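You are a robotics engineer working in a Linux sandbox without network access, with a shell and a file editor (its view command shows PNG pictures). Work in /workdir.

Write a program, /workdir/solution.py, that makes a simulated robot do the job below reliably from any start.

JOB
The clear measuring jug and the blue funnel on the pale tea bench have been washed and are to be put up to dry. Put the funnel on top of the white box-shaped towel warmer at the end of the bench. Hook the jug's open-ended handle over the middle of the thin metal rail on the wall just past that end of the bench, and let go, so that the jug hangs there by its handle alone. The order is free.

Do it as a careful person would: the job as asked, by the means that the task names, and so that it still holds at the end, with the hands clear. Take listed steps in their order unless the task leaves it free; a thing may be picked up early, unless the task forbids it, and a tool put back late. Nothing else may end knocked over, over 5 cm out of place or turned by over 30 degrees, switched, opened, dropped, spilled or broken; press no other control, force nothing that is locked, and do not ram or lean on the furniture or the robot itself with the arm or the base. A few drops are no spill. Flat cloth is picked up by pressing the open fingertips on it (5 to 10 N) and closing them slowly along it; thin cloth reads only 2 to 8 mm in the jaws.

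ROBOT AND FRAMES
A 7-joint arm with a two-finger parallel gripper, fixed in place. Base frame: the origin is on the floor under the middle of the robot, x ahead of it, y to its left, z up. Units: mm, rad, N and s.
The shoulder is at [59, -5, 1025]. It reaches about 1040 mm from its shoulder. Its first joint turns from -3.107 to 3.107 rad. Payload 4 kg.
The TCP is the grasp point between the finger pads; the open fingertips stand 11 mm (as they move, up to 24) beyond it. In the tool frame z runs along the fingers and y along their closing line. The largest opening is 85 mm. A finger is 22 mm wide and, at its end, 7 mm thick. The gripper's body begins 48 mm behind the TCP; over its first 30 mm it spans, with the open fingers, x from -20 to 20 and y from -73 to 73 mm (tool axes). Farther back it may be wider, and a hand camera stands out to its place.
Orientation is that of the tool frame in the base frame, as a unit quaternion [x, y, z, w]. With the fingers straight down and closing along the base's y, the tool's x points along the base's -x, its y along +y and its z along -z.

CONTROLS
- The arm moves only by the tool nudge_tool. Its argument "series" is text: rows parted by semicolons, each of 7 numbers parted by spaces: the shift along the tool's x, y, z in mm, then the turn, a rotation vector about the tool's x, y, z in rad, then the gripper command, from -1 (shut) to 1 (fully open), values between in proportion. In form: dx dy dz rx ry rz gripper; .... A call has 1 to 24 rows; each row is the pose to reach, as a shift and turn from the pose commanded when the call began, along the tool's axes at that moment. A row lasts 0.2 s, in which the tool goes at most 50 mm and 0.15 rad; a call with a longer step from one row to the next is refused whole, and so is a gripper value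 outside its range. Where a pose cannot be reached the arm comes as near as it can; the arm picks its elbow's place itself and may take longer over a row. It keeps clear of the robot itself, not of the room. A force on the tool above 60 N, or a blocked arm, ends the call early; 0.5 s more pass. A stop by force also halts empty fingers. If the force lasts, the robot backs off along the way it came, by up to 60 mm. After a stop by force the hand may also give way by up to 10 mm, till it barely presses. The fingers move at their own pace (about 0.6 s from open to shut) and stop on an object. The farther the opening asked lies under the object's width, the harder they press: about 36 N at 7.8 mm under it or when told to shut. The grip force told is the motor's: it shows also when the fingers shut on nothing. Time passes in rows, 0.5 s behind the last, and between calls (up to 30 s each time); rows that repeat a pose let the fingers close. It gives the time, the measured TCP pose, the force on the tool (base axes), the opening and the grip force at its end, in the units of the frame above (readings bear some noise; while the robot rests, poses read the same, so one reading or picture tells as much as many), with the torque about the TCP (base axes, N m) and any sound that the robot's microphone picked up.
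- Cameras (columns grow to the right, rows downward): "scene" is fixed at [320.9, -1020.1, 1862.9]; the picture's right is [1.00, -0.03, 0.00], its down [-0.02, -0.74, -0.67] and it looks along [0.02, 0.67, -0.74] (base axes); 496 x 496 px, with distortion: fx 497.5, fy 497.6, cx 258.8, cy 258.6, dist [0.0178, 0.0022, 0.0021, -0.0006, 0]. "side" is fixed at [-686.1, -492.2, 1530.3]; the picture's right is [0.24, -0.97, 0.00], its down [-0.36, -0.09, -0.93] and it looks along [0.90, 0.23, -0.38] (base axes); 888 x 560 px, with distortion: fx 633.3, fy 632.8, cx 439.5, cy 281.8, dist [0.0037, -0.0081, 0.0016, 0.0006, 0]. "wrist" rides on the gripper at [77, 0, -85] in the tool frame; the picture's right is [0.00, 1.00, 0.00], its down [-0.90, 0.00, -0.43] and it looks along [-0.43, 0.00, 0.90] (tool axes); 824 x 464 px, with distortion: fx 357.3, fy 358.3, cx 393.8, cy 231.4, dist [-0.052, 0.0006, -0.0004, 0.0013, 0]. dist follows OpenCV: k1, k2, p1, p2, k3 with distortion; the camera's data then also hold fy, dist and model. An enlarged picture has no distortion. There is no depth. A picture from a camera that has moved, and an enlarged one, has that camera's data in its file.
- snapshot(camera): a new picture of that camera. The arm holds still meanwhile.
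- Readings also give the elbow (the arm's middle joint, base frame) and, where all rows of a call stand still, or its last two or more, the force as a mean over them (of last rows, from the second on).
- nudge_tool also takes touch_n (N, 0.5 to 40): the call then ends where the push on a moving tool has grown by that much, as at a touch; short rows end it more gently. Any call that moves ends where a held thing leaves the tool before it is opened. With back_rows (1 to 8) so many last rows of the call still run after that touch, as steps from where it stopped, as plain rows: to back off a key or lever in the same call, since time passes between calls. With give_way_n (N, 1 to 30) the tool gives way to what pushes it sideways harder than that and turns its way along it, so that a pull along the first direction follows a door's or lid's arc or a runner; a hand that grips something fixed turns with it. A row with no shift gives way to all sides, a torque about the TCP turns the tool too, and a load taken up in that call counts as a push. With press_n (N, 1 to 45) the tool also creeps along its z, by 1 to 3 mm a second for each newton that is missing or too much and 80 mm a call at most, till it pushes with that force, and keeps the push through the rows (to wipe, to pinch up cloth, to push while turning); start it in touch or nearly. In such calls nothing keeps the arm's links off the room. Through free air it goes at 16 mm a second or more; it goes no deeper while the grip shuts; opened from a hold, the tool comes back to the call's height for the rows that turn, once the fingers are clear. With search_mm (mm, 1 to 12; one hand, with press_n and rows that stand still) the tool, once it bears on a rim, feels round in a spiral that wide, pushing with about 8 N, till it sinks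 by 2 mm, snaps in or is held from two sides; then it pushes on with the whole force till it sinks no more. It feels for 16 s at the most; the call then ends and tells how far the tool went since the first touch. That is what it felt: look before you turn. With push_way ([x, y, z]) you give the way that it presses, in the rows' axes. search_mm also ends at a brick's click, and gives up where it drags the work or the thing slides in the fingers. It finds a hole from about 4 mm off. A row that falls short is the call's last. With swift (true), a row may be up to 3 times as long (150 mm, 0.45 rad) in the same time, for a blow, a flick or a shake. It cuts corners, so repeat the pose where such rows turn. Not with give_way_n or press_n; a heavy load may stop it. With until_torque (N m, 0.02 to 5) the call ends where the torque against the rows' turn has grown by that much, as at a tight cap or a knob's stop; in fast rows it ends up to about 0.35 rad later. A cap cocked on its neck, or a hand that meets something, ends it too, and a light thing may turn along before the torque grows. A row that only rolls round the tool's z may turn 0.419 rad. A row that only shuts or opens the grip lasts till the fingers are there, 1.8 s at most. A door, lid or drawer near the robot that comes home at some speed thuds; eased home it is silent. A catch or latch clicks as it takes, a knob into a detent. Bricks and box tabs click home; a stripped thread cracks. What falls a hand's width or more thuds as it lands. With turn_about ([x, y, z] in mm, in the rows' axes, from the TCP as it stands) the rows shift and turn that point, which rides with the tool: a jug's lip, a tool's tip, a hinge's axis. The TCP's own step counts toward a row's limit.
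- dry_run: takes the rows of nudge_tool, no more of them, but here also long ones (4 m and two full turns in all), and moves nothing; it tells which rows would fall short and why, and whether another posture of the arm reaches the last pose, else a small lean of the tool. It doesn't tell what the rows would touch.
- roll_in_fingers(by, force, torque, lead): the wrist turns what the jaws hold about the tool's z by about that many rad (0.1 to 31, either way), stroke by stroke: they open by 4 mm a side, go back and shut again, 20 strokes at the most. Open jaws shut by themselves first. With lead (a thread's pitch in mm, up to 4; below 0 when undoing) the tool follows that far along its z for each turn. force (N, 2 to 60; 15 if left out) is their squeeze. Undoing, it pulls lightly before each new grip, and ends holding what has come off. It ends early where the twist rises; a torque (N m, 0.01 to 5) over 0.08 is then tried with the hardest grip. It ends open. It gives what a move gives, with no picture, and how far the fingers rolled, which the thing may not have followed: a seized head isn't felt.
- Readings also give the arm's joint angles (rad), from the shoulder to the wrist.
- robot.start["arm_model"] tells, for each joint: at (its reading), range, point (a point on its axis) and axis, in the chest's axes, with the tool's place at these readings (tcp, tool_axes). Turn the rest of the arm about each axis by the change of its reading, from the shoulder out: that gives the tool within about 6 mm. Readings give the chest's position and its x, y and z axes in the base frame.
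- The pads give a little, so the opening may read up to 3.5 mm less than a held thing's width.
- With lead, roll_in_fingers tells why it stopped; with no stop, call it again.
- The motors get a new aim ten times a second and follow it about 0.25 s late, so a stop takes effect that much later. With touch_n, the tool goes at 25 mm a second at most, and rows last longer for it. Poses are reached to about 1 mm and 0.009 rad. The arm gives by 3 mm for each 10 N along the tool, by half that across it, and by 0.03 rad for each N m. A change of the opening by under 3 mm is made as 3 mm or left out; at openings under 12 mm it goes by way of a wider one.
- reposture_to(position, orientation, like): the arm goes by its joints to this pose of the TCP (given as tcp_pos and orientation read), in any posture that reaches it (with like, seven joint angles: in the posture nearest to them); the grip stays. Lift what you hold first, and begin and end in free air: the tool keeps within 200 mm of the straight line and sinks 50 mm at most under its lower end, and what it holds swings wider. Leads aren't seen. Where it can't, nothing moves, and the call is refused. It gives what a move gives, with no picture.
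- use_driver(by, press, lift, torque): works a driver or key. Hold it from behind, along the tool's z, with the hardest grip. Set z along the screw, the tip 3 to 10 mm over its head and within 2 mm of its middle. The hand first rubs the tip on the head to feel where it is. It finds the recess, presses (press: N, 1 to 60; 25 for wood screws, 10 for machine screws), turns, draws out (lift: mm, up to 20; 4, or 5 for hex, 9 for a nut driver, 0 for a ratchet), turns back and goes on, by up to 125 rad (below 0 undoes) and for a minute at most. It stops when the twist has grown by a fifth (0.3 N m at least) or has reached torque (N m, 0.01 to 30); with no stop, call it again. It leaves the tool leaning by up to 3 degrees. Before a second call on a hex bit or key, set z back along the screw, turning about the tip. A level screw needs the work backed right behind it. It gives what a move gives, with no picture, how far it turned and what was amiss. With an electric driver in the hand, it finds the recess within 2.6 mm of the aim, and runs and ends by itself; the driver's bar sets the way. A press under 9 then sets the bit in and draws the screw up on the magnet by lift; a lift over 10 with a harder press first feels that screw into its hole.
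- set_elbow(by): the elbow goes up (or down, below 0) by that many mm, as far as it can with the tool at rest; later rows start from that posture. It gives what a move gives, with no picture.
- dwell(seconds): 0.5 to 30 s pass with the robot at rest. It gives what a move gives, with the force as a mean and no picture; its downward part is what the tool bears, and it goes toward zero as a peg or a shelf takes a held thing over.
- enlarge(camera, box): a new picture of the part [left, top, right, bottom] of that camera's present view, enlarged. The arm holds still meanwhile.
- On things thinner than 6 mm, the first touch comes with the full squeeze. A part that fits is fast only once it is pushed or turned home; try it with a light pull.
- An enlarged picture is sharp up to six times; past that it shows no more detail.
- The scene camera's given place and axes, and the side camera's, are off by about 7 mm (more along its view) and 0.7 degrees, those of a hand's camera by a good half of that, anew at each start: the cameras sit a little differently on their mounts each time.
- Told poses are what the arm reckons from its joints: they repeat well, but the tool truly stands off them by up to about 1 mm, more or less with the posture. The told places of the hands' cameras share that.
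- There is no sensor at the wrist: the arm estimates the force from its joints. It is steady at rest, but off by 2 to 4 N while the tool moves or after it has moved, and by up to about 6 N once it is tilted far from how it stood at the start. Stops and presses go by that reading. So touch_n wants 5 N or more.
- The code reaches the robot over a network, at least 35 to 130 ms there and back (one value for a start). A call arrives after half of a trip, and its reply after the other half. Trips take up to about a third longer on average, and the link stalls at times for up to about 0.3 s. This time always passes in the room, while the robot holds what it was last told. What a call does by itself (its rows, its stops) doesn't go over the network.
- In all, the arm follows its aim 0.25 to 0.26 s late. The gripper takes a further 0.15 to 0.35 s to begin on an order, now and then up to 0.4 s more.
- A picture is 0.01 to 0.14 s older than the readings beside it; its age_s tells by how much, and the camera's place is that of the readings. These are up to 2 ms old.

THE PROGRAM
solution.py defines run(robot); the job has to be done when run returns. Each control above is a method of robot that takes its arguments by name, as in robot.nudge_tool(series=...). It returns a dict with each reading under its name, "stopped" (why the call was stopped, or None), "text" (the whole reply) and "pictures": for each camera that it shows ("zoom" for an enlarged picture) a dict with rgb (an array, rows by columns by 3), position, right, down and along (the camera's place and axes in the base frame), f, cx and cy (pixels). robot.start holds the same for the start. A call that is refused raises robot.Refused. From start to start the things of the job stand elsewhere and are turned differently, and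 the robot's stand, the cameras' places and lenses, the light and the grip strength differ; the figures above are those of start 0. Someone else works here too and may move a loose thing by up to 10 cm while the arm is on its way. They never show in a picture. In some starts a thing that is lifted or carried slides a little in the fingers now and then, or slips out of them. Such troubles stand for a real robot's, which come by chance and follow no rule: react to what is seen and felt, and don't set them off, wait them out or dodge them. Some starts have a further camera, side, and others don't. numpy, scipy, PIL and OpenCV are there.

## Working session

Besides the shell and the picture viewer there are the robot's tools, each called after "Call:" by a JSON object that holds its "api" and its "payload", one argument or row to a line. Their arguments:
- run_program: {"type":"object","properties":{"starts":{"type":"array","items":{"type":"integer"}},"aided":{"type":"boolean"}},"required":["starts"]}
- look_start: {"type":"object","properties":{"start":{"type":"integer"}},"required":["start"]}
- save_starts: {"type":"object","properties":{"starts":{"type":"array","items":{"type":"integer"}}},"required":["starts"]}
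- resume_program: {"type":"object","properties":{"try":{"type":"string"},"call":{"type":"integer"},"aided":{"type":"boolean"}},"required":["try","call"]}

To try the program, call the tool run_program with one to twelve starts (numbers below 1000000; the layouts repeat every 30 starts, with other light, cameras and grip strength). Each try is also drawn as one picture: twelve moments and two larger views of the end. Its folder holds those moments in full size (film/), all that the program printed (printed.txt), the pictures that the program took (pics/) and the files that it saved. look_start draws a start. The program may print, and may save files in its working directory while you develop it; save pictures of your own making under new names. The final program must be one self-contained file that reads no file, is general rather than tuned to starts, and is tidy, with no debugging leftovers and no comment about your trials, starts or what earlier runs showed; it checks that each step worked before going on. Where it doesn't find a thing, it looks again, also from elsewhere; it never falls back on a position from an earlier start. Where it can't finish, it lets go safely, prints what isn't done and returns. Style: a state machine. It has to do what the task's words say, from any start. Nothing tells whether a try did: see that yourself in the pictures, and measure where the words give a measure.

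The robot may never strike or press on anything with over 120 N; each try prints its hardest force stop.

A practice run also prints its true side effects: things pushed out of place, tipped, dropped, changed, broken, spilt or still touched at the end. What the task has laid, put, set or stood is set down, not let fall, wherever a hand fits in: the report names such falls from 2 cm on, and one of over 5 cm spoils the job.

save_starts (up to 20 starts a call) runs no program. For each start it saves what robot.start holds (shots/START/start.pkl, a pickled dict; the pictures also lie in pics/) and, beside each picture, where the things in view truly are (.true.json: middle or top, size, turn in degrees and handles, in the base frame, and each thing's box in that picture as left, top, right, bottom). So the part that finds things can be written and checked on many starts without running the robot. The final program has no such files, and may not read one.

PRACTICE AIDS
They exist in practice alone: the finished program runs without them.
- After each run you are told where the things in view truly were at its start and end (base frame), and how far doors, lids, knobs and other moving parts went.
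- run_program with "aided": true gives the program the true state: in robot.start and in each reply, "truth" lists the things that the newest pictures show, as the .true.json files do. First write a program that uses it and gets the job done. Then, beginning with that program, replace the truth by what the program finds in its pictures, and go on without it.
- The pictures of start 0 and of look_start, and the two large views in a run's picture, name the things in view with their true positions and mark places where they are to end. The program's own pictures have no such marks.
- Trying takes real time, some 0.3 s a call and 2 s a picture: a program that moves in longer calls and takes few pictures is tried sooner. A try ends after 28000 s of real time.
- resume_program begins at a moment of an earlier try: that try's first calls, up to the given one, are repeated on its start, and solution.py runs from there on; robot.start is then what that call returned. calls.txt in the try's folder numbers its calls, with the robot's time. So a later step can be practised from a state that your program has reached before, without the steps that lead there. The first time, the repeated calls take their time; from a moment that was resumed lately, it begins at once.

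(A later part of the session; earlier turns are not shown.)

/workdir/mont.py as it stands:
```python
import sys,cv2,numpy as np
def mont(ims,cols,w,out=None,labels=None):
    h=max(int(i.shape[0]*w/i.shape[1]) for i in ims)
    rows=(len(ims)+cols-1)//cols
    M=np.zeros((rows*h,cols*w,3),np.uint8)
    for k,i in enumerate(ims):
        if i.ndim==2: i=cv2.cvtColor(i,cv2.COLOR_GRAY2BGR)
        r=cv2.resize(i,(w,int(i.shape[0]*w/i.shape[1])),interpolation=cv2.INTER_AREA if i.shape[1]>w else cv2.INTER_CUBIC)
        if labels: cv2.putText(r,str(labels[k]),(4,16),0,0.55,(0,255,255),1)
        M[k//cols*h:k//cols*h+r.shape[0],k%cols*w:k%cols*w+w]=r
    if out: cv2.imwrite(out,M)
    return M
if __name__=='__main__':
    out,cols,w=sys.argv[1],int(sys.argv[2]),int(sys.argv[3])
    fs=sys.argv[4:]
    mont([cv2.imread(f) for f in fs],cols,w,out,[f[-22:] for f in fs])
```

View /workdir/pics/m1.png

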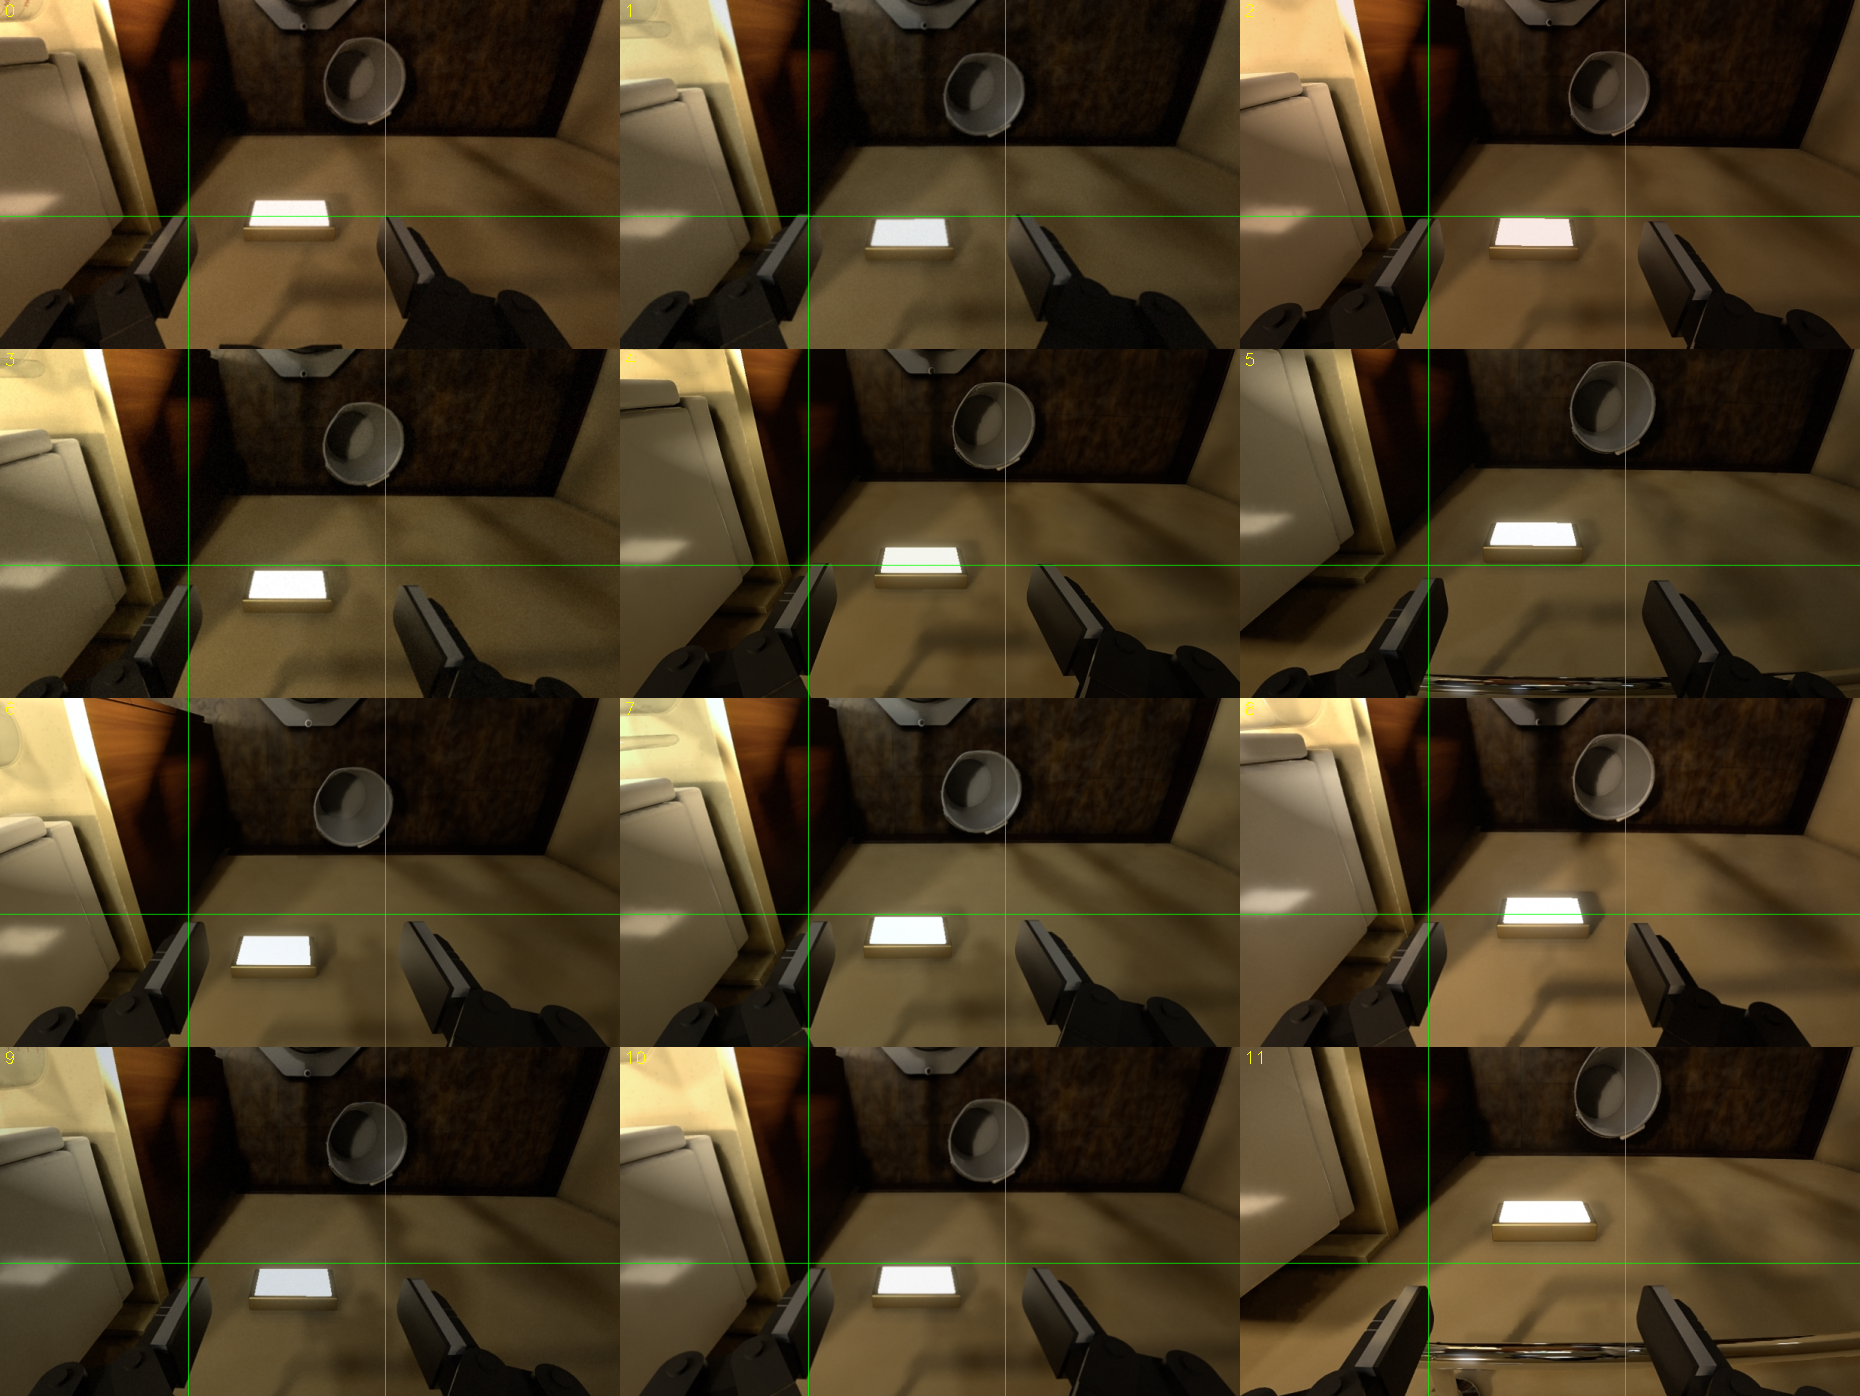

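View /workdir/pics/m2.png

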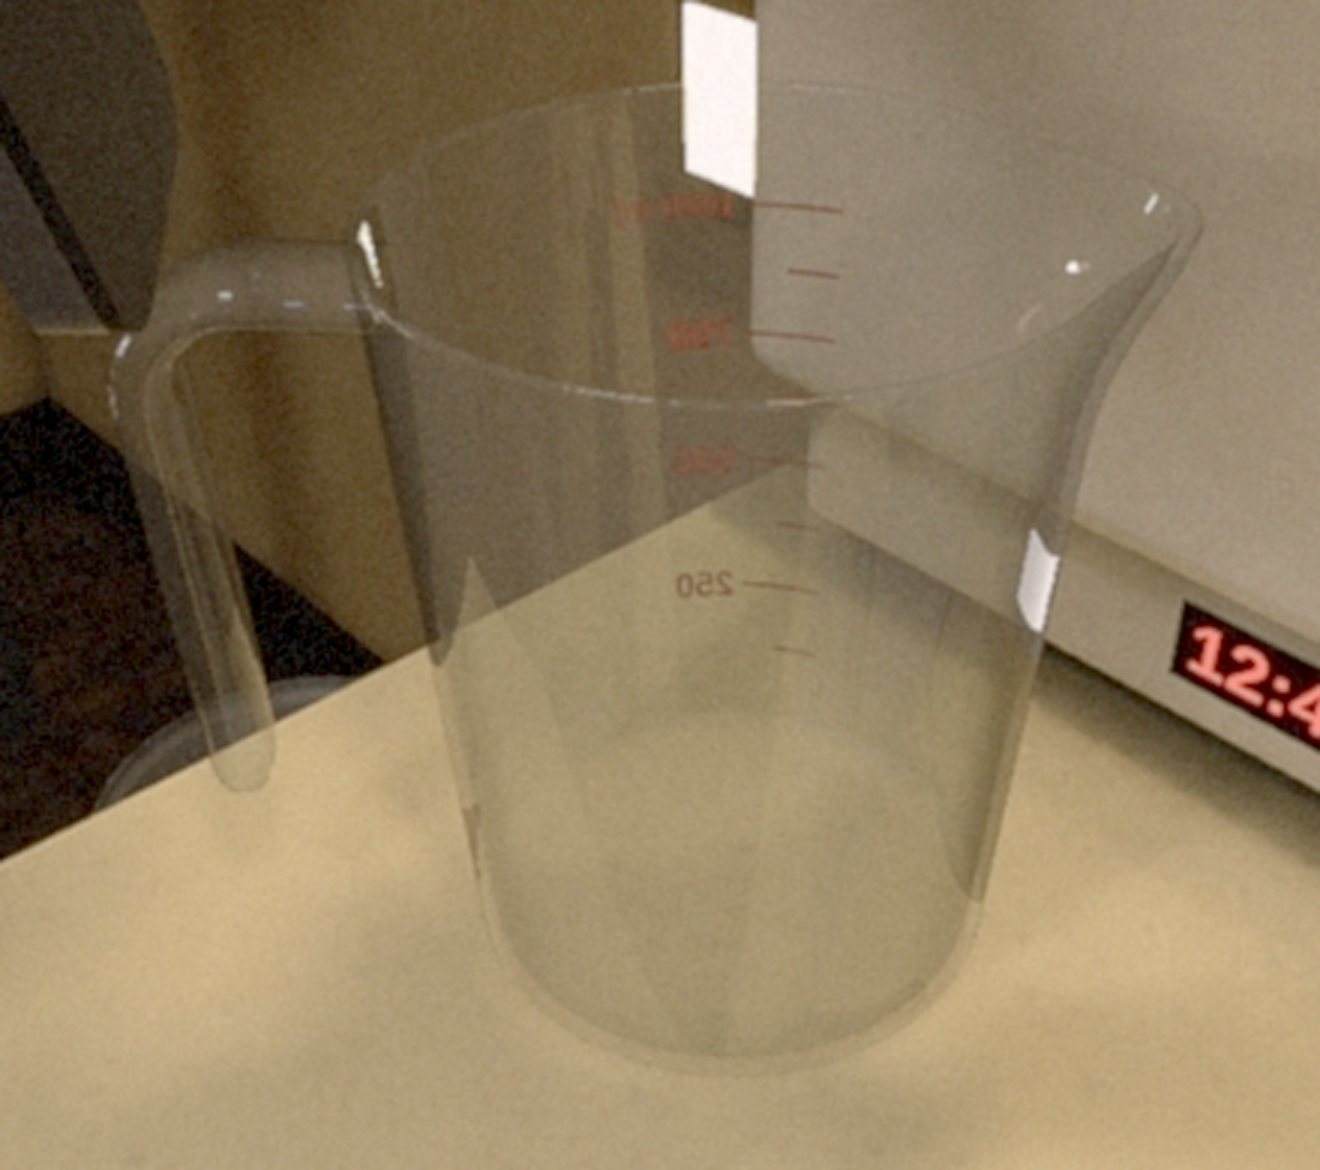

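```bash
cd /workdir && cat > dev/lib1.py <<'E'
import numpy as np, cv2, pickle
from scipy.spatial.transform import Rotation as Rot
UP=np.array([0,0,1.])
def unit(v):
    v=np.asarray(v,float); return v/np.linalg.norm(v)
def wrap(a): return (a+np.pi)%(2*np.pi)-np.pi
def level(a): return np.array([np.cos(a),np.sin(a),0.])
def rot(v): return Rot.from_rotvec(v).as_matrix()
def frame(z,x):
    z=unit(z); x=np.asarray(x,float); x=unit(x-z*(x@z)); return np.column_stack([x,np.cross(z,x),z])
CAM=np.array([76.7,0,-85]); CAMT=np.arcsin(0.43)
SH=np.array([59.,-5,1025])
def view_pose(eye,target,up):
    C=frame(np.asarray(target,float)-eye,up)
    R=C@rot([0,CAMT,0])
    return np.asarray(eye,float)-R@CAM,R
def coords(p,R):
    ax=np.cross(-UP,R[:,2]); s=np.linalg.norm(ax)
    tilt=ax/s*np.arctan2(s,-R[2,2]) if s>1e-9 else np.zeros(3)
    x=rot(-tilt)@R[:,0]
    w=p-310*R[:,2]-SH
    az=np.arctan2(w[1],w[0])
    return np.r_[p,tilt[:2],az+wrap(np.arctan2(x[1],x[0])-az)]
def pose(c): return c[:3],rot([c[3],c[4],0])@frame(-UP,level(c[5]))
class Arm:
    def __init__(s,robot):
        s.r=robot; s.take(robot.start); s.g=1.0; s.log=[]
    def take(s,rep):
        s.last=rep; s.p=np.array(rep['tcp_pos'],float); s.R=Rot.from_quat(rep['orientation']).as_matrix()
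    def truth(s): return {t['name']:t for t in s.last['truth']}
    def go(s,p,R=None,g=None,step=45,turn=0.14,**kw):
        if g is not None: s.g=g
        if R is None: R=s.R
        p=np.asarray(p,float)
        a=coords(s.p,s.R); b=coords(p,R)
        w=s.p-310*s.R[:,2]-SH; az=np.arctan2(w[1],w[0]); j7=s.last['joint angles'][6]
        k=round((az+j7-a[5])/(2*np.pi))
        if k and abs(wrap(b[5]-a[5]))<0.3: b[5]=a[5]+wrap(b[5]-a[5])+2*np.pi*k
        elif abs(wrap(b[5]-a[5]))<0.05: b[5]=a[5]+wrap(b[5]-a[5])
        a[5]+=2*np.pi*k
        d=b-a
        n=max(1,int(np.ceil(max(np.linalg.norm(d[:3])/step,(np.linalg.norm(d[3:5])+abs(d[5]))/turn))))
        P=[pose(a+d*k/n) for k in range(1,n+1)]
        for i in range(0,n,24):
            rows=[np.r_[s.R.T@(q-s.p),Rot.from_matrix(s.R.T@Q).as_rotvec(),s.g] for q,Q in P[i:i+24]][:24]
            rep=s.r.nudge_tool(series=';'.join(' '.join('%.4f'%v for v in r) for r in rows),**kw)
            s.take(rep)
            if rep['stopped']: break
        print('go',np.round(p,1),'->',s.p,'rot err',np.linalg.norm(Rot.from_matrix(s.R.T@R).as_rotvec()).round(3),rep['stopped'],rep['joint angles'],rep['contact_force'],rep['grip_width'])
        return rep
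    def grip(s,g,n=3):
        s.g=g; rep=s.r.nudge_tool(series=';'.join(['0 0 0 0 0 0 %.3f'%g]*n)); s.take(rep); print(rep['text']); return rep
    def look(s,tag,box=(0,0,824,464),cam='wrist'):
        r=s.r.enlarge(camera=cam,box=list(box)); z=r['pictures']['zoom']
        s.log.append(dict(tag=tag,cam=cam,pic=z,p=s.p.copy(),R=s.R.copy(),width=s.last['grip_width'],truth={t['name']:t for t in r.get('truth',[])}))
        return z
    def far(s,tag,cam,P,half):
        pic=s.r.start['pictures'].get(cam)
        if pic is None: return
        d=np.asarray(P,float)-pic['position']; z=d@pic['along']
        u,v,h=pic['cx']+pic['f']*d@pic['right']/z, pic['cy']+pic['f']*d@pic['down']/z, half*pic['f']/z
        H,W=pic['rgb'].shape[:2]
        try: s.look(tag,[int(max(0,u-h)),int(max(0,v-h)),int(min(W,u+h)),int(min(H,v+h))],cam)
        except s.r.Refused as e: print(e)
    def save(s): pickle.dump(s.log,open('log.pkl','wb'))
E
cat dev/lib1.py > solution.py; cat >> solution.py <<'E'
def run(robot):
    a=Arm(robot)
    T=a.truth(); j=T['measuring jug']; rail=np.array(T['cloth rail bar']['top'])-[0,0,6]
    a.go([330,-40,a.p[2]]); a.go([330,-40,1200])
    a.go(*view_pose([330,-150,1450],[490,-560,1100],[0,0,1])); a.look('warmer')
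    a.go(*view_pose([170,-520,1350],[170,-520,800],[0,-1,0])); a.look('bench')
    u=level(np.radians(j['yaw'])); c=np.array(j['centre'])-12.5*u; c[2]=800
    a.go(*view_pose(c+[0,0,370],c,[0,-1,0])); a.look('top')
    a.go(*view_pose(c+[-150,0,330],c+[0,0,60],[0.5,-1,0])); a.look('obl')
    a.go(*view_pose(c+[-60,-150,330],c+[0,0,30],[0,-1,0])); a.look('obl2')
    n=np.cross(UP,u); 
    if n[0]>0: n=-n
    R=frame(-UP-0.06*n,u); g=c+58*n+UP*(145-20)
    a.go(g-R[:,2]*150,R); a.look('pre')
    a.go(g-R[:,2]*60,R,g=0.0); a.look('pre2')
    a.go(g,R,step=15); a.look('at')
    a.grip(-1); a.look('held0'); print(a.truth()['measuring jug'])
    a.go(g+UP*40,R,step=15);  a.look('held1'); print(a.truth()['measuring jug'])
    Rj=frame(UP,u); G=(Rj.T@(g-c),Rj.T@R)
    def tool(pj,Rj): return pj+Rj@G[0],Rj@G[1]
    a.go(*tool(np.array([130,-380,900.]),Rj))
    a.go(*tool(np.array([200,-220,1000.]),Rj))
    Rj=frame(UP,[0.24,-0.97,0])
    a.go(*tool(np.array([380,-100,1050.]),Rj)); a.far('sidejug','side',[380,-110,1120],100); a.look('held2')
    def hang(th,s,off=73):
        Rj=rot([0,-np.radians(th),0]); return tool(rail-Rj@np.array([off,0,s]),Rj)
    a.go(*hang(15,-30,120)); a.look('held3')
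    a.go(*hang(15,-5)); a.look('held4'); a.far('h','scene',rail,160); a.far('h','side',rail,160)
    print(a.truth()['measuring jug'])
    a.save()
E
```

```text
(no output)
```

Call:
{"api": "run_program", "payload": {
  "starts": [0],
  "aided": true
}}

```text
start 0: the program ran to its end; ended at 43 s after 33 calls; force stops 0; side effects: none; picture: runs/005_start0/film.png
truly, at the start (base frame, mm): funnel middle [212.0, -642.0, 862.0], turned 134.0 degrees; towel warmer top top [442.0, -560.0, 1140.0], turned -90.0 degrees; measuring jug middle [187.0, -419.0, 872.0], turned 137.0 degrees; cloth rail bar top [574.0, 150.0, 1083.0], turned -90.0 degrees; light switch rocker middle [626.0, -190.0, 1343.0], turned to 7.0 degrees (shut -7.0, open 7.0)
truly, at the end (base frame, mm): funnel middle [212.0, -642.0, 862.0], turned 134.0 degrees; towel warmer top top [442.0, -560.0, 1140.0], turned -90.0 degrees; measuring jug middle [119.0, -494.0, 872.0], turned 104.0 degrees; cloth rail bar top [574.0, 150.0, 1083.0], turned -90.0 degrees
truly, parts that move: light switch rocker turns from -7 (shut) to 7 (open) degrees: 7 at the start, 7 to 7 on the way, 7 at the end; towel warmer door turns from 0 (shut) to 110 (open) degrees: 0 at the start, 0 to 0 on the way, 0 at the end; towel warmer switch turns from -7 (shut) to 7 (open) degrees: -7 at the start, -7 to -7 on the way, -7 at the end; towel chest top drawer slides from 0 (shut) to 370 (open) mm: 0 at the start, 0 to 0 on the way, 0 at the end
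3
go [ 150.5 -476.5 1074.7] -> [ 150.8 -475.4 1074.3] rot err 0.01 None [1.318, -0.489, 2.505, 1.22, 0.236, 1.539, -2.662] [0.2, -0.4, 0.0] 85.3
go [ 154.1 -472.6  984.9] -> [ 153.5 -472.2  984.4] rot err 0.009 None [1.325, -0.539, 2.555, 1.435, 0.236, 1.29, -2.67] [-0.3, -0.3, -0.4] 42.8
go [ 156.6 -469.9  925. ] -> [ 157.3 -471.3  927.6] rot err 0.004 None [1.342, -0.592, 2.569, 1.548, 0.288, 1.126, -2.719] [0.1, 0.4, 4.5] 48.9
clock: 30.1
tcp_pos: [157.7, -470.9, 928.5]
orientation: [0.365, 0.931, 0.013, 0.006]
contact_force: [0.9, 0.5, 3.1]
mean force: [0.98, -0.54, 5.02]
moment: [-0.38, 0.47, -0.08]
grip_width: 37.2
finger_force: 10.5
joint angles: [1.354, -0.576, 2.573, 1.567, 0.307, 1.107, -2.737]
elbow: [27.9, -225.0, 1379.0]
joints allow a turn about the tool's z of: [0.524, -6.283]
chest position: [0.1, 0.1, 1024.8]
chest axes: [[1.0, 0.0, 0.0], [0.0, 1.0, -0.0001], [0.0, 0.0001, 1.0]]
stopped in row 1: the held thing left the tool; the commanded pose is now the measured one
{'name': 'measuring jug', 'centre': [112.0, -503.0, 873.0], 'size': [173.0, 120.0, 145.0], 'yaw': 108.0, 'tilt': 1, 'foot_top_z': [800.0, 947.0], 'handles': [[87.0, -426.0, 881.0]]}
go [ 156.6 -469.9  965. ] -> [ 156.1 -470.2  962.2] rot err 0.014 stopped in row 3: the held thing left the tool; the commanded pose is now the measured one [1.314, -0.562, 2.536, 1.484, 0.258, 1.229, -2.697] [0.6, -0.1, -0.7] 35.1
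{'name': 'measuring jug', 'centre': [119.0, -494.0, 872.0], 'size': [173.0, 120.0, 145.0], 'yaw': 104.0, 'tilt': 0, 'foot_top_z': [800.0, 945.0], 'handles': [[99.0, -416.0, 880.0]]}
go [  90.4 -422.4 1025. ] -> [  91.  -422.  1024.7] rot err 0.004 None [1.098, -0.372, 2.484, 1.557, 0.183, 1.325, -2.525] [0.0, 0.5, -0.6] 36.0
go [ 160.4 -262.4 1125. ] -> [ 159.6 -262.4 1125.8] rot err 0.006 None [1.045, 0.108, 2.485, 1.681, -0.117, 1.587, -2.45] [1.7, -0.5, -0.8] 36.0
go [ 436.3  -86.1 1175. ] -> [ 435.7  -86.  1173.8] rot err 0.004 None [2.098, -0.4, 1.852, 1.227, 0.4, 1.843, -1.463] [0.2, -0.5, 0.2] 36.0
go [ 418.   208.  1195.7] -> [ 418.1  207.9 1197.4] rot err 0.005 None [2.754, -0.318, 1.667, 1.312, 0.579, 1.695, -0.977] [-0.7, 0.4, -0.4] 36.0
go [ 469.8  208.  1183.7] -> [ 469.6  209.4 1183.5] rot err 0.006 None [2.875, -0.431, 1.761, 1.237, 0.686, 1.695, -0.951] [-0.7, 1.6, 1.2] 36.0
{'name': 'measuring jug', 'centre': [119.0, -494.0, 872.0], 'size': [173.0, 120.0, 145.0], 'yaw': 104.0, 'tilt': 0, 'foot_top_z': [800.0, 945.0], 'handles': [[99.0, -416.0, 880.0]]}
```

```bash
cd /workdir && head -12 runs/005_start0/printed.txt; cat runs/005_start0/calls.txt | head -22| cut -c1-150; ls runs/005_start0; cat > showlog.py <<'E'
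import sys,pickle,cv2
from mont import mont
L=pickle.load(open(sys.argv[1]+'/log.pkl','rb'))
if len(sys.argv)>2: L=[l for l in L if any(l['tag'].startswith(t) for t in sys.argv[2:])]
for l in L:
    j=l['truth'].get('measuring jug'); print(l['tag'],l['pic']['f'],l['pic']['rgb'].shape,j and (j['centre'],j['yaw'],j['tilt']))
mont([l['pic']['rgb'][:,:,::-1].copy() for l in L],3,600,'pics/m1.png',[l['tag'] for l in L])
E
python3 showlog.py runs/005_start0 warmer bench top obl pre at held0
```

```text
go [ 330.   -40.  1129.3] -> [ 330.3  -39.6 1128.9] rot err 0.0 None [-0.206, -0.096, -0.047, 1.682, -0.005, 1.555, -2.983] [0.5, 1.6, -0.5] 85.3
go [ 330.  -40. 1200.] -> [ 329.8  -40.2 1200.5] rot err 0.004 None [-0.204, -0.084, -0.044, 1.442, -0.005, 1.78, -2.981] [2.3, 0.3, -0.9] 85.3
go [ 353.8 -211.  1356.1] -> [ 354.8 -210.9 1355.3] rot err 0.007 None [0.009, -0.286, -0.227, 1.857, 1.279, 1.426, -1.538] [-1.0, 2.1, -0.4] 85.3
go [ 170.  -487.3 1240.3] -> [ 168.8 -486.8 1239.4] rot err 0.006 None [-0.389, 0.271, 1.285, 1.185, -0.278, 1.429, 0.01] [-0.8, 0.4, 0.5] 85.3
go [ 196.1 -394.8 1060.3] -> [ 196.9 -394.9 1059.2] rot err 0.006 None [0.134, -0.077, 1.175, 1.95, 0.384, 0.857, -0.719] [-0.4, 0.5, -0.7] 85.3
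go [  88.  -397.6 1027.7] -> [  87.9 -397.2 1028. ] rot err 0.002 None [0.04, -0.965, 1.292, 2.098, 0.546, 0.759, -0.147] [-1.0, 1.0, 0.5] 85.3
go [ 152.6 -499.9 1047.5] -> [ 153. -501. 1048.] rot err 0.009 None [1.011, -0.731, 1.909, 1.257, 0.51, 1.504, -0.548] [0.2, 0.8, 0.2] 85.3
go [ 150.5 -476.5 1074.7] -> [ 150.8 -475.4 1074.3] rot err 0.01 None [1.318, -0.489, 2.505, 1.22, 0.236, 1.539, -2.662] [0.2, -0.4, 0.0] 85.3
go [ 154.1 -472.6  984.9] -> [ 153.5 -472.2  984.4] rot err 0.009 None [1.325, -0.539, 2.555, 1.435, 0.236, 1.29, -2.67] [-0.3, -0.3, -0.4] 42.8
go [ 156.6 -469.9  925. ] -> [ 157.3 -471.3  927.6] rot err 0.004 None [1.342, -0.592, 2.569, 1.548, 0.288, 1.126, -2.719] [0.1, 0.4, 4.5] 48.9
clock: 30.1
tcp_pos: [157.7, -470.9, 928.5]
1 1.3 s nudge_tool
2 2.2 s nudge_tool
3 7.6 s nudge_tool
4 7.7 s enlarge
5 10.8 s nudge_tool
6 10.8 s enlarge
7 12.6 s nudge_tool
8 12.6 s enlarge
9 14.7 s nudge_tool
10 14.8 s enlarge
11 17.0 s nudge_tool
12 17.1 s enlarge
13 21.2 s nudge_tool
14 21.3 s enlarge
15 22.8 s nudge_tool
16 22.8 s enlarge
17 24.3 s nudge_tool
18 24.6 s enlarge
19 30.1 s nudge_tool
20 30.2 s enlarge
21 31.2 s nudge_tool
22 31.3 s enlarge
calls.txt
film
film.png
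log.pkl
pics
printed.txt
solution.py
warmer 313.5 (460, 824, 3) ([187.0, -419.0, 872.0], 137.0, 0)
bench 313.5 (460, 824, 3) ([187.0, -419.0, 872.0], 137.0, 0)
top 313.5 (460, 824, 3) ([187.0, -419.0, 872.0], 137.0, 0)
obl 313.5 (460, 824, 3) ([187.0, -419.0, 872.0], 137.0, 0)
obl2 313.5 (460, 824, 3) ([187.0, -419.0, 872.0], 137.0, 0)
pre 313.5 (460, 824, 3) ([187.0, -419.0, 872.0], 137.0, 0)
pre2 313.5 (460, 824, 3) ([147.0, -500.0, 872.0], 139.0, 0)
at 313.5 (460, 824, 3) ([128.0, -519.0, 873.0], 137.0, 1)
held0 313.5 (460, 824, 3) ([112.0, -503.0, 873.0], 108.0, 1)
```

View /workdir/pics/m1.png

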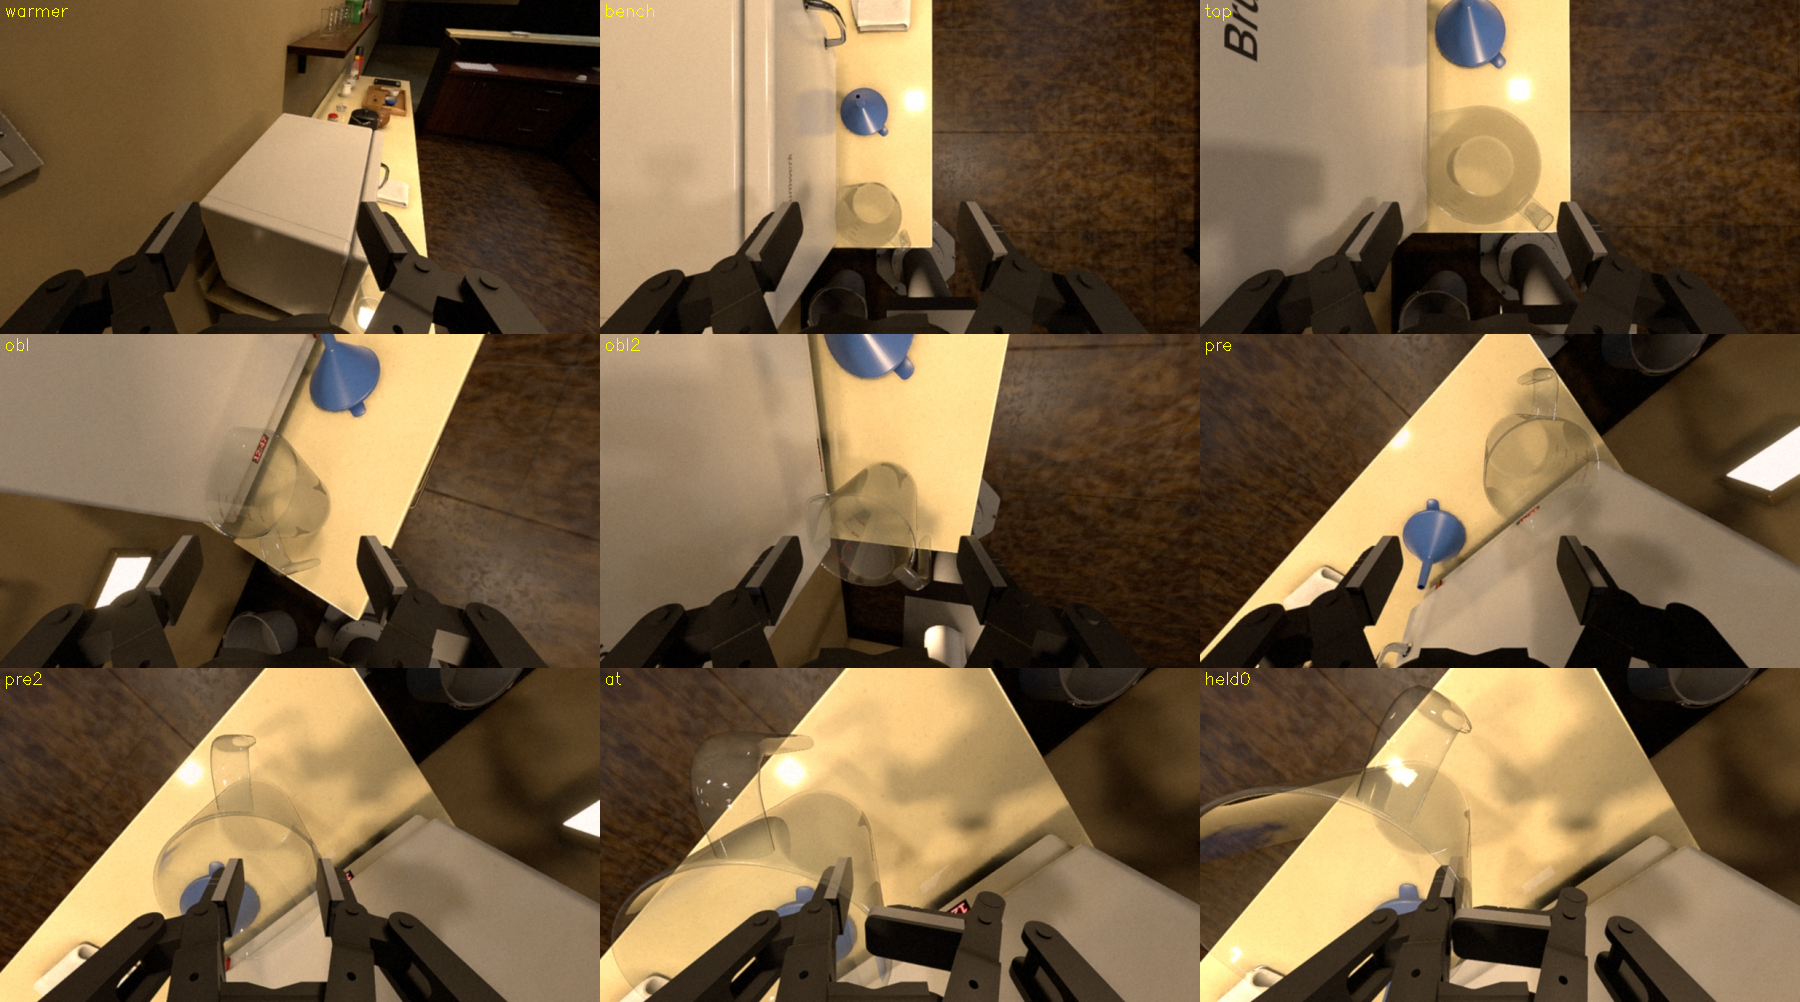

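```bash
cd /workdir && python3 - <<'E'
import cv2,numpy as np,pickle
L=pickle.load(open('runs/005_start0/log.pkl','rb'))
def proj(pic,P):
    d=np.asarray(P,float)-pic['position']; z=d@pic['along']
    return np.stack([pic['cx']+pic['f']*(d@pic['right'])/z, pic['cy']+pic['f']*(d@pic['down'])/z],-1)
outs=[]
for l in (L[5],L[1]):
    pic=l['pic']; print(pic['cx'],pic['cy'])
    a=np.clip((pic['rgb'][:,:,::-1]/255.)**0.6*255,0,255).astype(np.uint8)
    S=4;x0,y0=180,260
    b=cv2.resize(a[y0:460,x0:620],None,fx=S,fy=S,interpolation=cv2.INTER_CUBIC)
    for sg in(-1,1):
        C=np.array([[x,sg*y,z] for x in(-11,11) for y in(42.65,50) for z in(11,-26.5)])
        uv=(proj(pic,l['p']+C@l['R'].T)-[x0,y0]+.5)*S
        for i in range(8):
            for j in (1,2,4):
                if not i&j: cv2.line(b,tuple(uv[i].astype(int)),tuple(uv[i|j].astype(int)),(0,255,0),1)
    outs.append(b)
cv2.imwrite('pics/m2.png',np.vstack(outs))
E
```

```text
395.1 228.7
395.1 228.7
```

View /workdir/pics/m2.png

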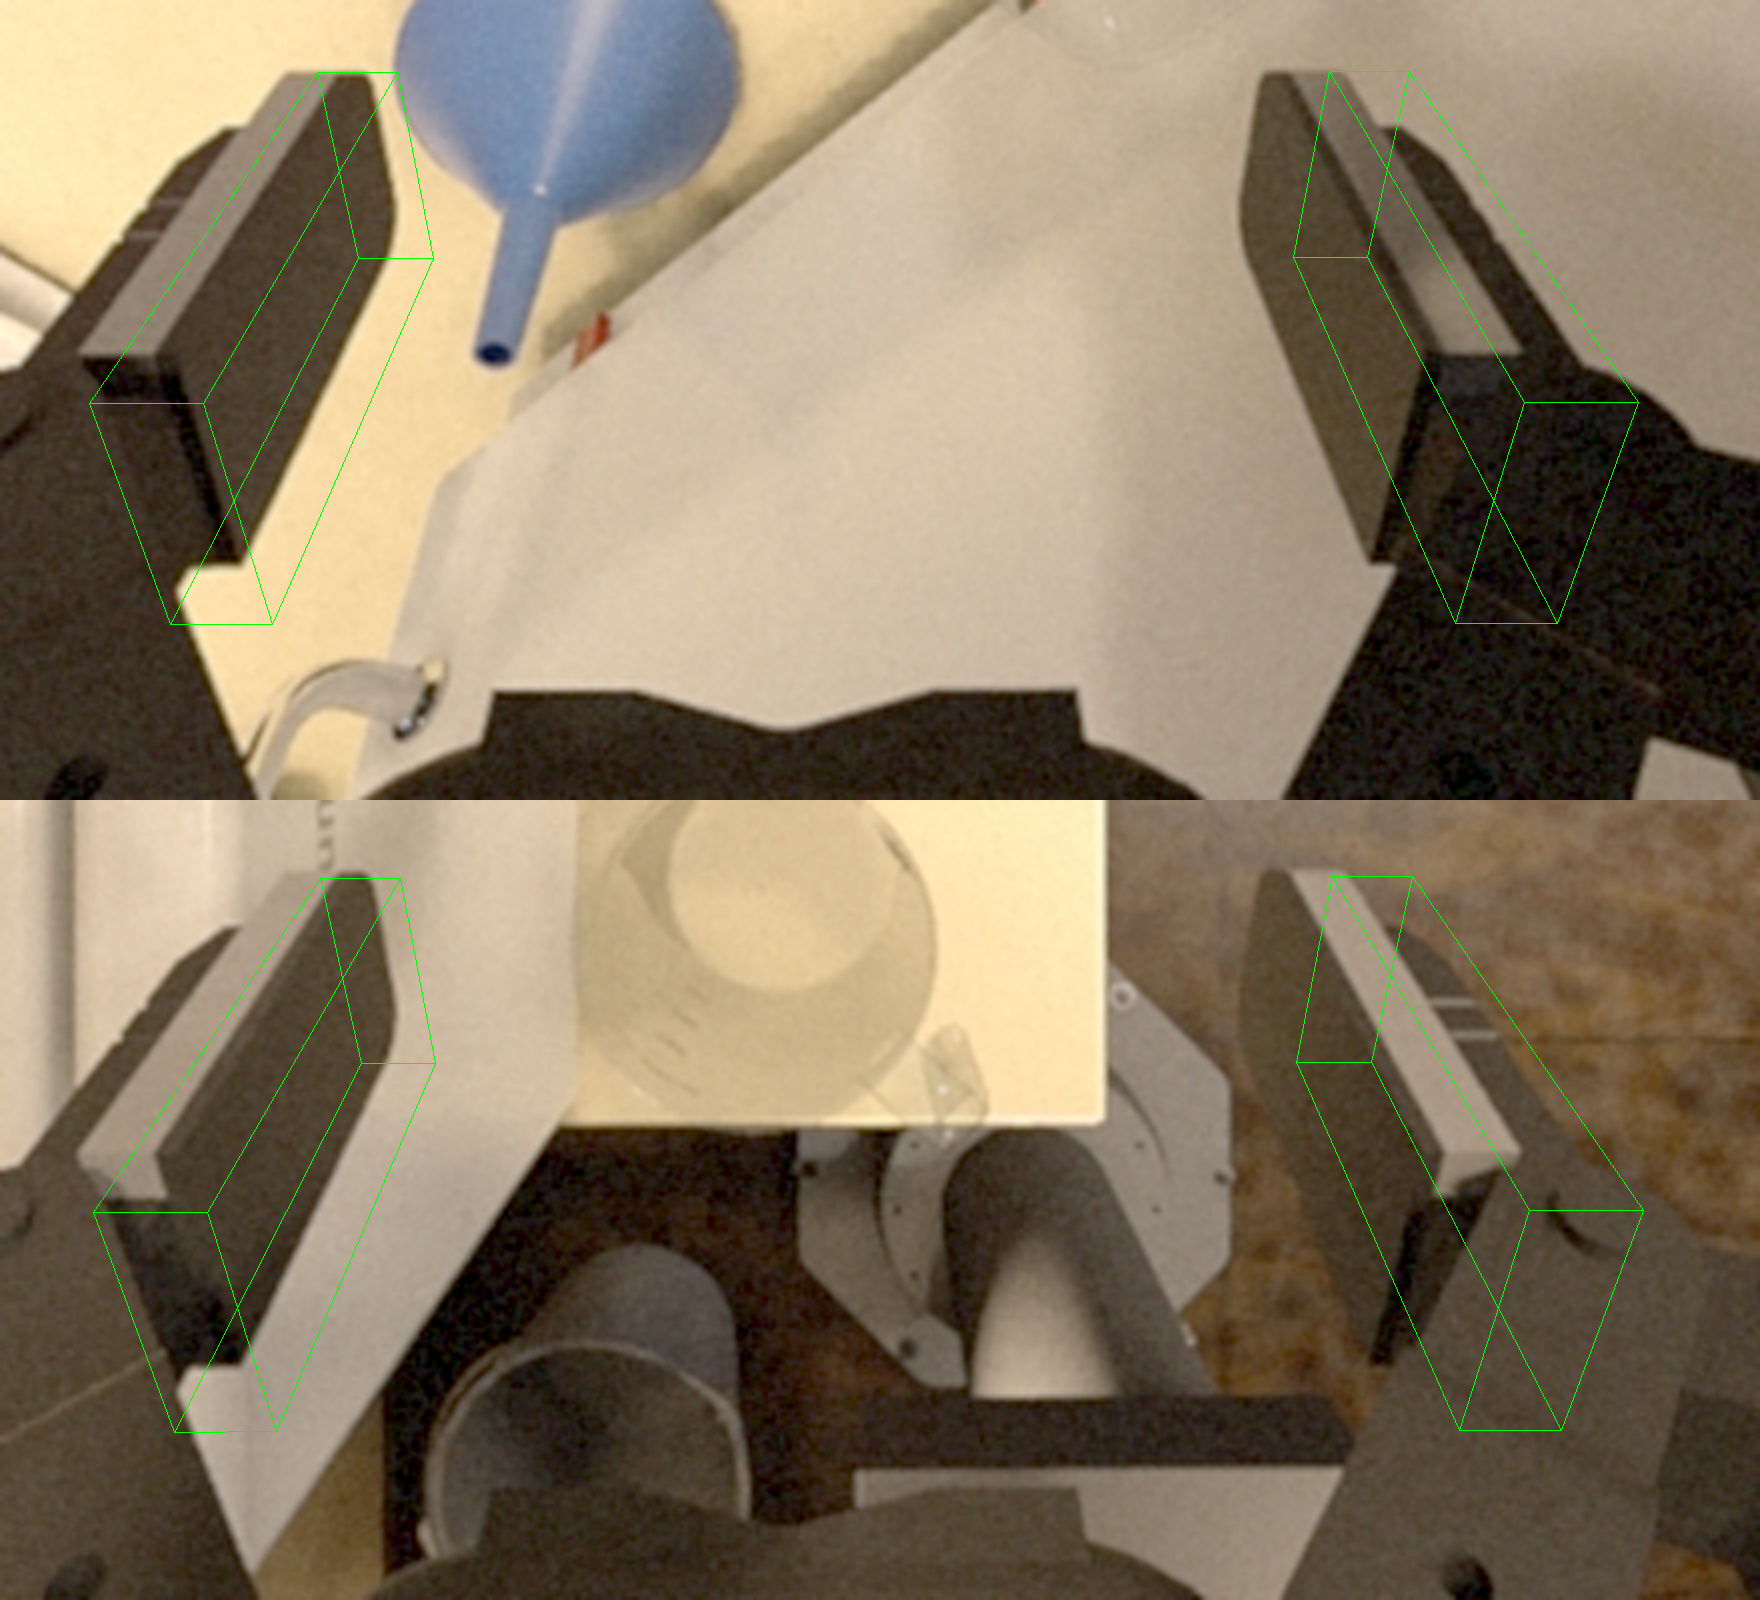

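```bash
cd /workdir && cat >> dev/lib1.py <<'E'
class Kin:
    def __init__(s,start):
        m=start['arm_model']; o=np.array(start['chest position'])
        s.at=np.array(m['at']); s.pt=np.array(m['point'])+o; s.ax=np.array([unit(a) for a in m['axis']]); s.rng=np.array(m['range'])
        s.tcp=np.array(m['tcp'])+o; s.R=np.array(m['tool_axes']).T
    def fk(s,q):
        R=np.eye(3); t=np.zeros(3); P=[];A=[]
        for p,a,r in zip(s.pt,s.ax,rot(s.ax*(q-s.at)[:,None])):
            P.append(R@p+t);A.append(R@a); t=t+R@(p-r@p); R=R@r
        return R@s.tcp+t,R@s.R,np.array(P),np.array(A)
    def ik(s,p,R):
        w=p-310*R[:,2]-SH; az=np.arctan2(w[1],w[0]); c=coords(p,R)
        q=np.array([az,0.2,0,1.5,0,1.2,wrap(c[5]-az)]); fr=[0,1,3,4,5,6]
        for _ in range(60):
            t,Q,P,A=s.fk(q); e=np.r_[(p-t)/300,Rot.from_matrix(R@Q.T).as_rotvec()]
            if np.linalg.norm(e)<1e-3: break
            J=np.c_[np.cross(A,t-P)/300,A].T[:,fr]
            d=np.linalg.solve(J.T@J+1e-3*np.eye(6),J.T@e); q[fr]+=d/max(1,np.abs(d).max()/0.4)
        return wrap(q),np.linalg.norm(e)
def travel(s,p,R):
    p=np.asarray(p,float)
    if not hasattr(s,'kin'): s.kin=Kin(s.r.start)
    q,e=s.kin.ik(p,R); t0=s.last['clock']
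    try: rep=s.r.reposture_to(position=p.tolist(),orientation=Rot.from_matrix(R).as_quat().tolist(),like=np.clip(q,*s.kin.rng.T).tolist())
    except s.r.Refused as ex:
        print('REFUSED',ex,q.round(2),e); return s.go(p,R)
    s.take(rep)
    print('travel',np.round(p,1),'->',s.p,'rot err',np.linalg.norm(Rot.from_matrix(s.R.T@R).as_rotvec()).round(3),rep['stopped'],q.round(2),round(e,3),rep['joint angles'],rep['grip_width'],'dt %.1f'%(rep['clock']-t0))
    return rep
Arm.travel=travel
def survey_pose(az,r,h,pitch):
    d=level(np.radians(az)); eye=np.r_[SH[:2],h]+d*r; p=np.radians(pitch)
    return view_pose(eye,eye+d*np.cos(p)-UP*np.sin(p),d+0.01*UP)
E
cat > dev/aided1.py <<'E'
def run(robot):
    a=Arm(robot)
    try: job(a)
    finally: a.save()
def job(a):
    def tj(tag):
        j=a.truth()['measuring jug']; print(tag,'JUG',j['centre'],j['yaw'],j['tilt'],j['handles'],'in tool',(a.R.T@(j['centre']-a.p)).round(0),(a.R.T@(j['handles'][0]-a.p)).round(0)); return j
    def tf(tag):
        j=a.truth()['funnel']; print(tag,'FUN',j['centre'],j['yaw'],j['tilt'],j['foot_top_z'],'in tool',(a.R.T@(j['centre']-a.p)).round(0)); return j
    T=a.truth(); rail=np.array(T['cloth rail bar']['top'])-[0,0,6]; W=np.array(T['towel warmer top']['top'])
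    a.go([370,a.p[1],a.p[2]+30])
    a.travel(*survey_pose(0,340,1270,60)); a.look('rail1')
    a.travel(*survey_pose(0,410,1380,75)); a.look('rail2')
    a.travel(*survey_pose(-55,500,1460,80)); a.look('warmer')
    a.travel(*survey_pose(-80,490,1370,90)); a.look('bench')
    for k in range(3):
        j=tj('start')
        u=level(np.radians(j['yaw'])); c=np.array(j['centre'])-12.5*u; c[2]=800
        e=c+[0,0,370]; e[0]=min(e[0],W[0]-260)
        a.travel(*view_pose(e,c+[0,30,0],[0,-1,0])); a.look('top'); tj('top')
        n=np.cross(UP,u)
        if n[0]>0: n=-n
        R=frame(-UP-0.06*n,u); g=c+58*n+UP*(145-22)
        a.go(a.p+[-30,0,130])
        a.travel(g-R[:,2]*200,R); tj('high')
        a.go(g-R[:,2]*130,R,g=0.0);  tj('pre')
        a.go(g-R[:,2]*60,R,g=0.0); a.look('hover')
        if np.linalg.norm(np.array(tj('hover')['centre'])-j['centre'])<3: break
        a.go(g-R[:,2]*200,R,g=1)
    a.go(g,R,step=15); a.look('at'); tj('at')
    a.grip(-1); tj('shut')
    a.go(g+UP*40,R,step=15);  a.look('held1'); tj('lift')
    Rj=frame(UP,u); G=(Rj.T@(g-c),Rj.T@R)
    def tool(pj,Rj): return pj+Rj@G[0],Rj@G[1]
    a.go(*tool(np.array([W[0]-330,-400,950.]),Rj)); tj('out')
    a.travel(*tool(np.array([W[0]-310,-380,1020.]),frame(UP,[0.3,-1,0]))); tj('turned')
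    a.travel(*tool(np.array([320,-260,1190.]),frame(UP+0.5*level(2.36),[1,-1,0]))); tj('mid')
    def hang(th,s,off=73):
        Rj=rot([0,-np.radians(th),0]); return tool(rail-Rj@np.array([off,0,s]),Rj)
    a.travel(*hang(15,-20,170)); a.look('held3'); tj('near')
    a.go(*hang(15,-5)); a.look('held4'); a.far('h','scene',rail,160); tj('above')
    a.go(*hang(12,60),step=15); a.look('held5'); tj('half')
    a.go(*hang(10,105),step=15,touch_n=6); a.look('held6'); a.far('h','scene',rail,160); a.far('h','side',rail,160); tj('down')
    a.go(*hang(10,130),step=3,touch_n=5); a.look('held7'); tj('touch')
    a.grip(-0.3); a.look('rel'); tj('open')
    a.go(a.p-a.R[:,2]*80,step=15); a.look('rel2'); tj('back'); a.far('h','scene',rail,160); a.far('h','side',rail,160)
    a.go(a.p+[-60,0,40],g=1); tj('away')
E
cat dev/lib1.py dev/aided1.py > solution.py
```

```text
(no output)
```

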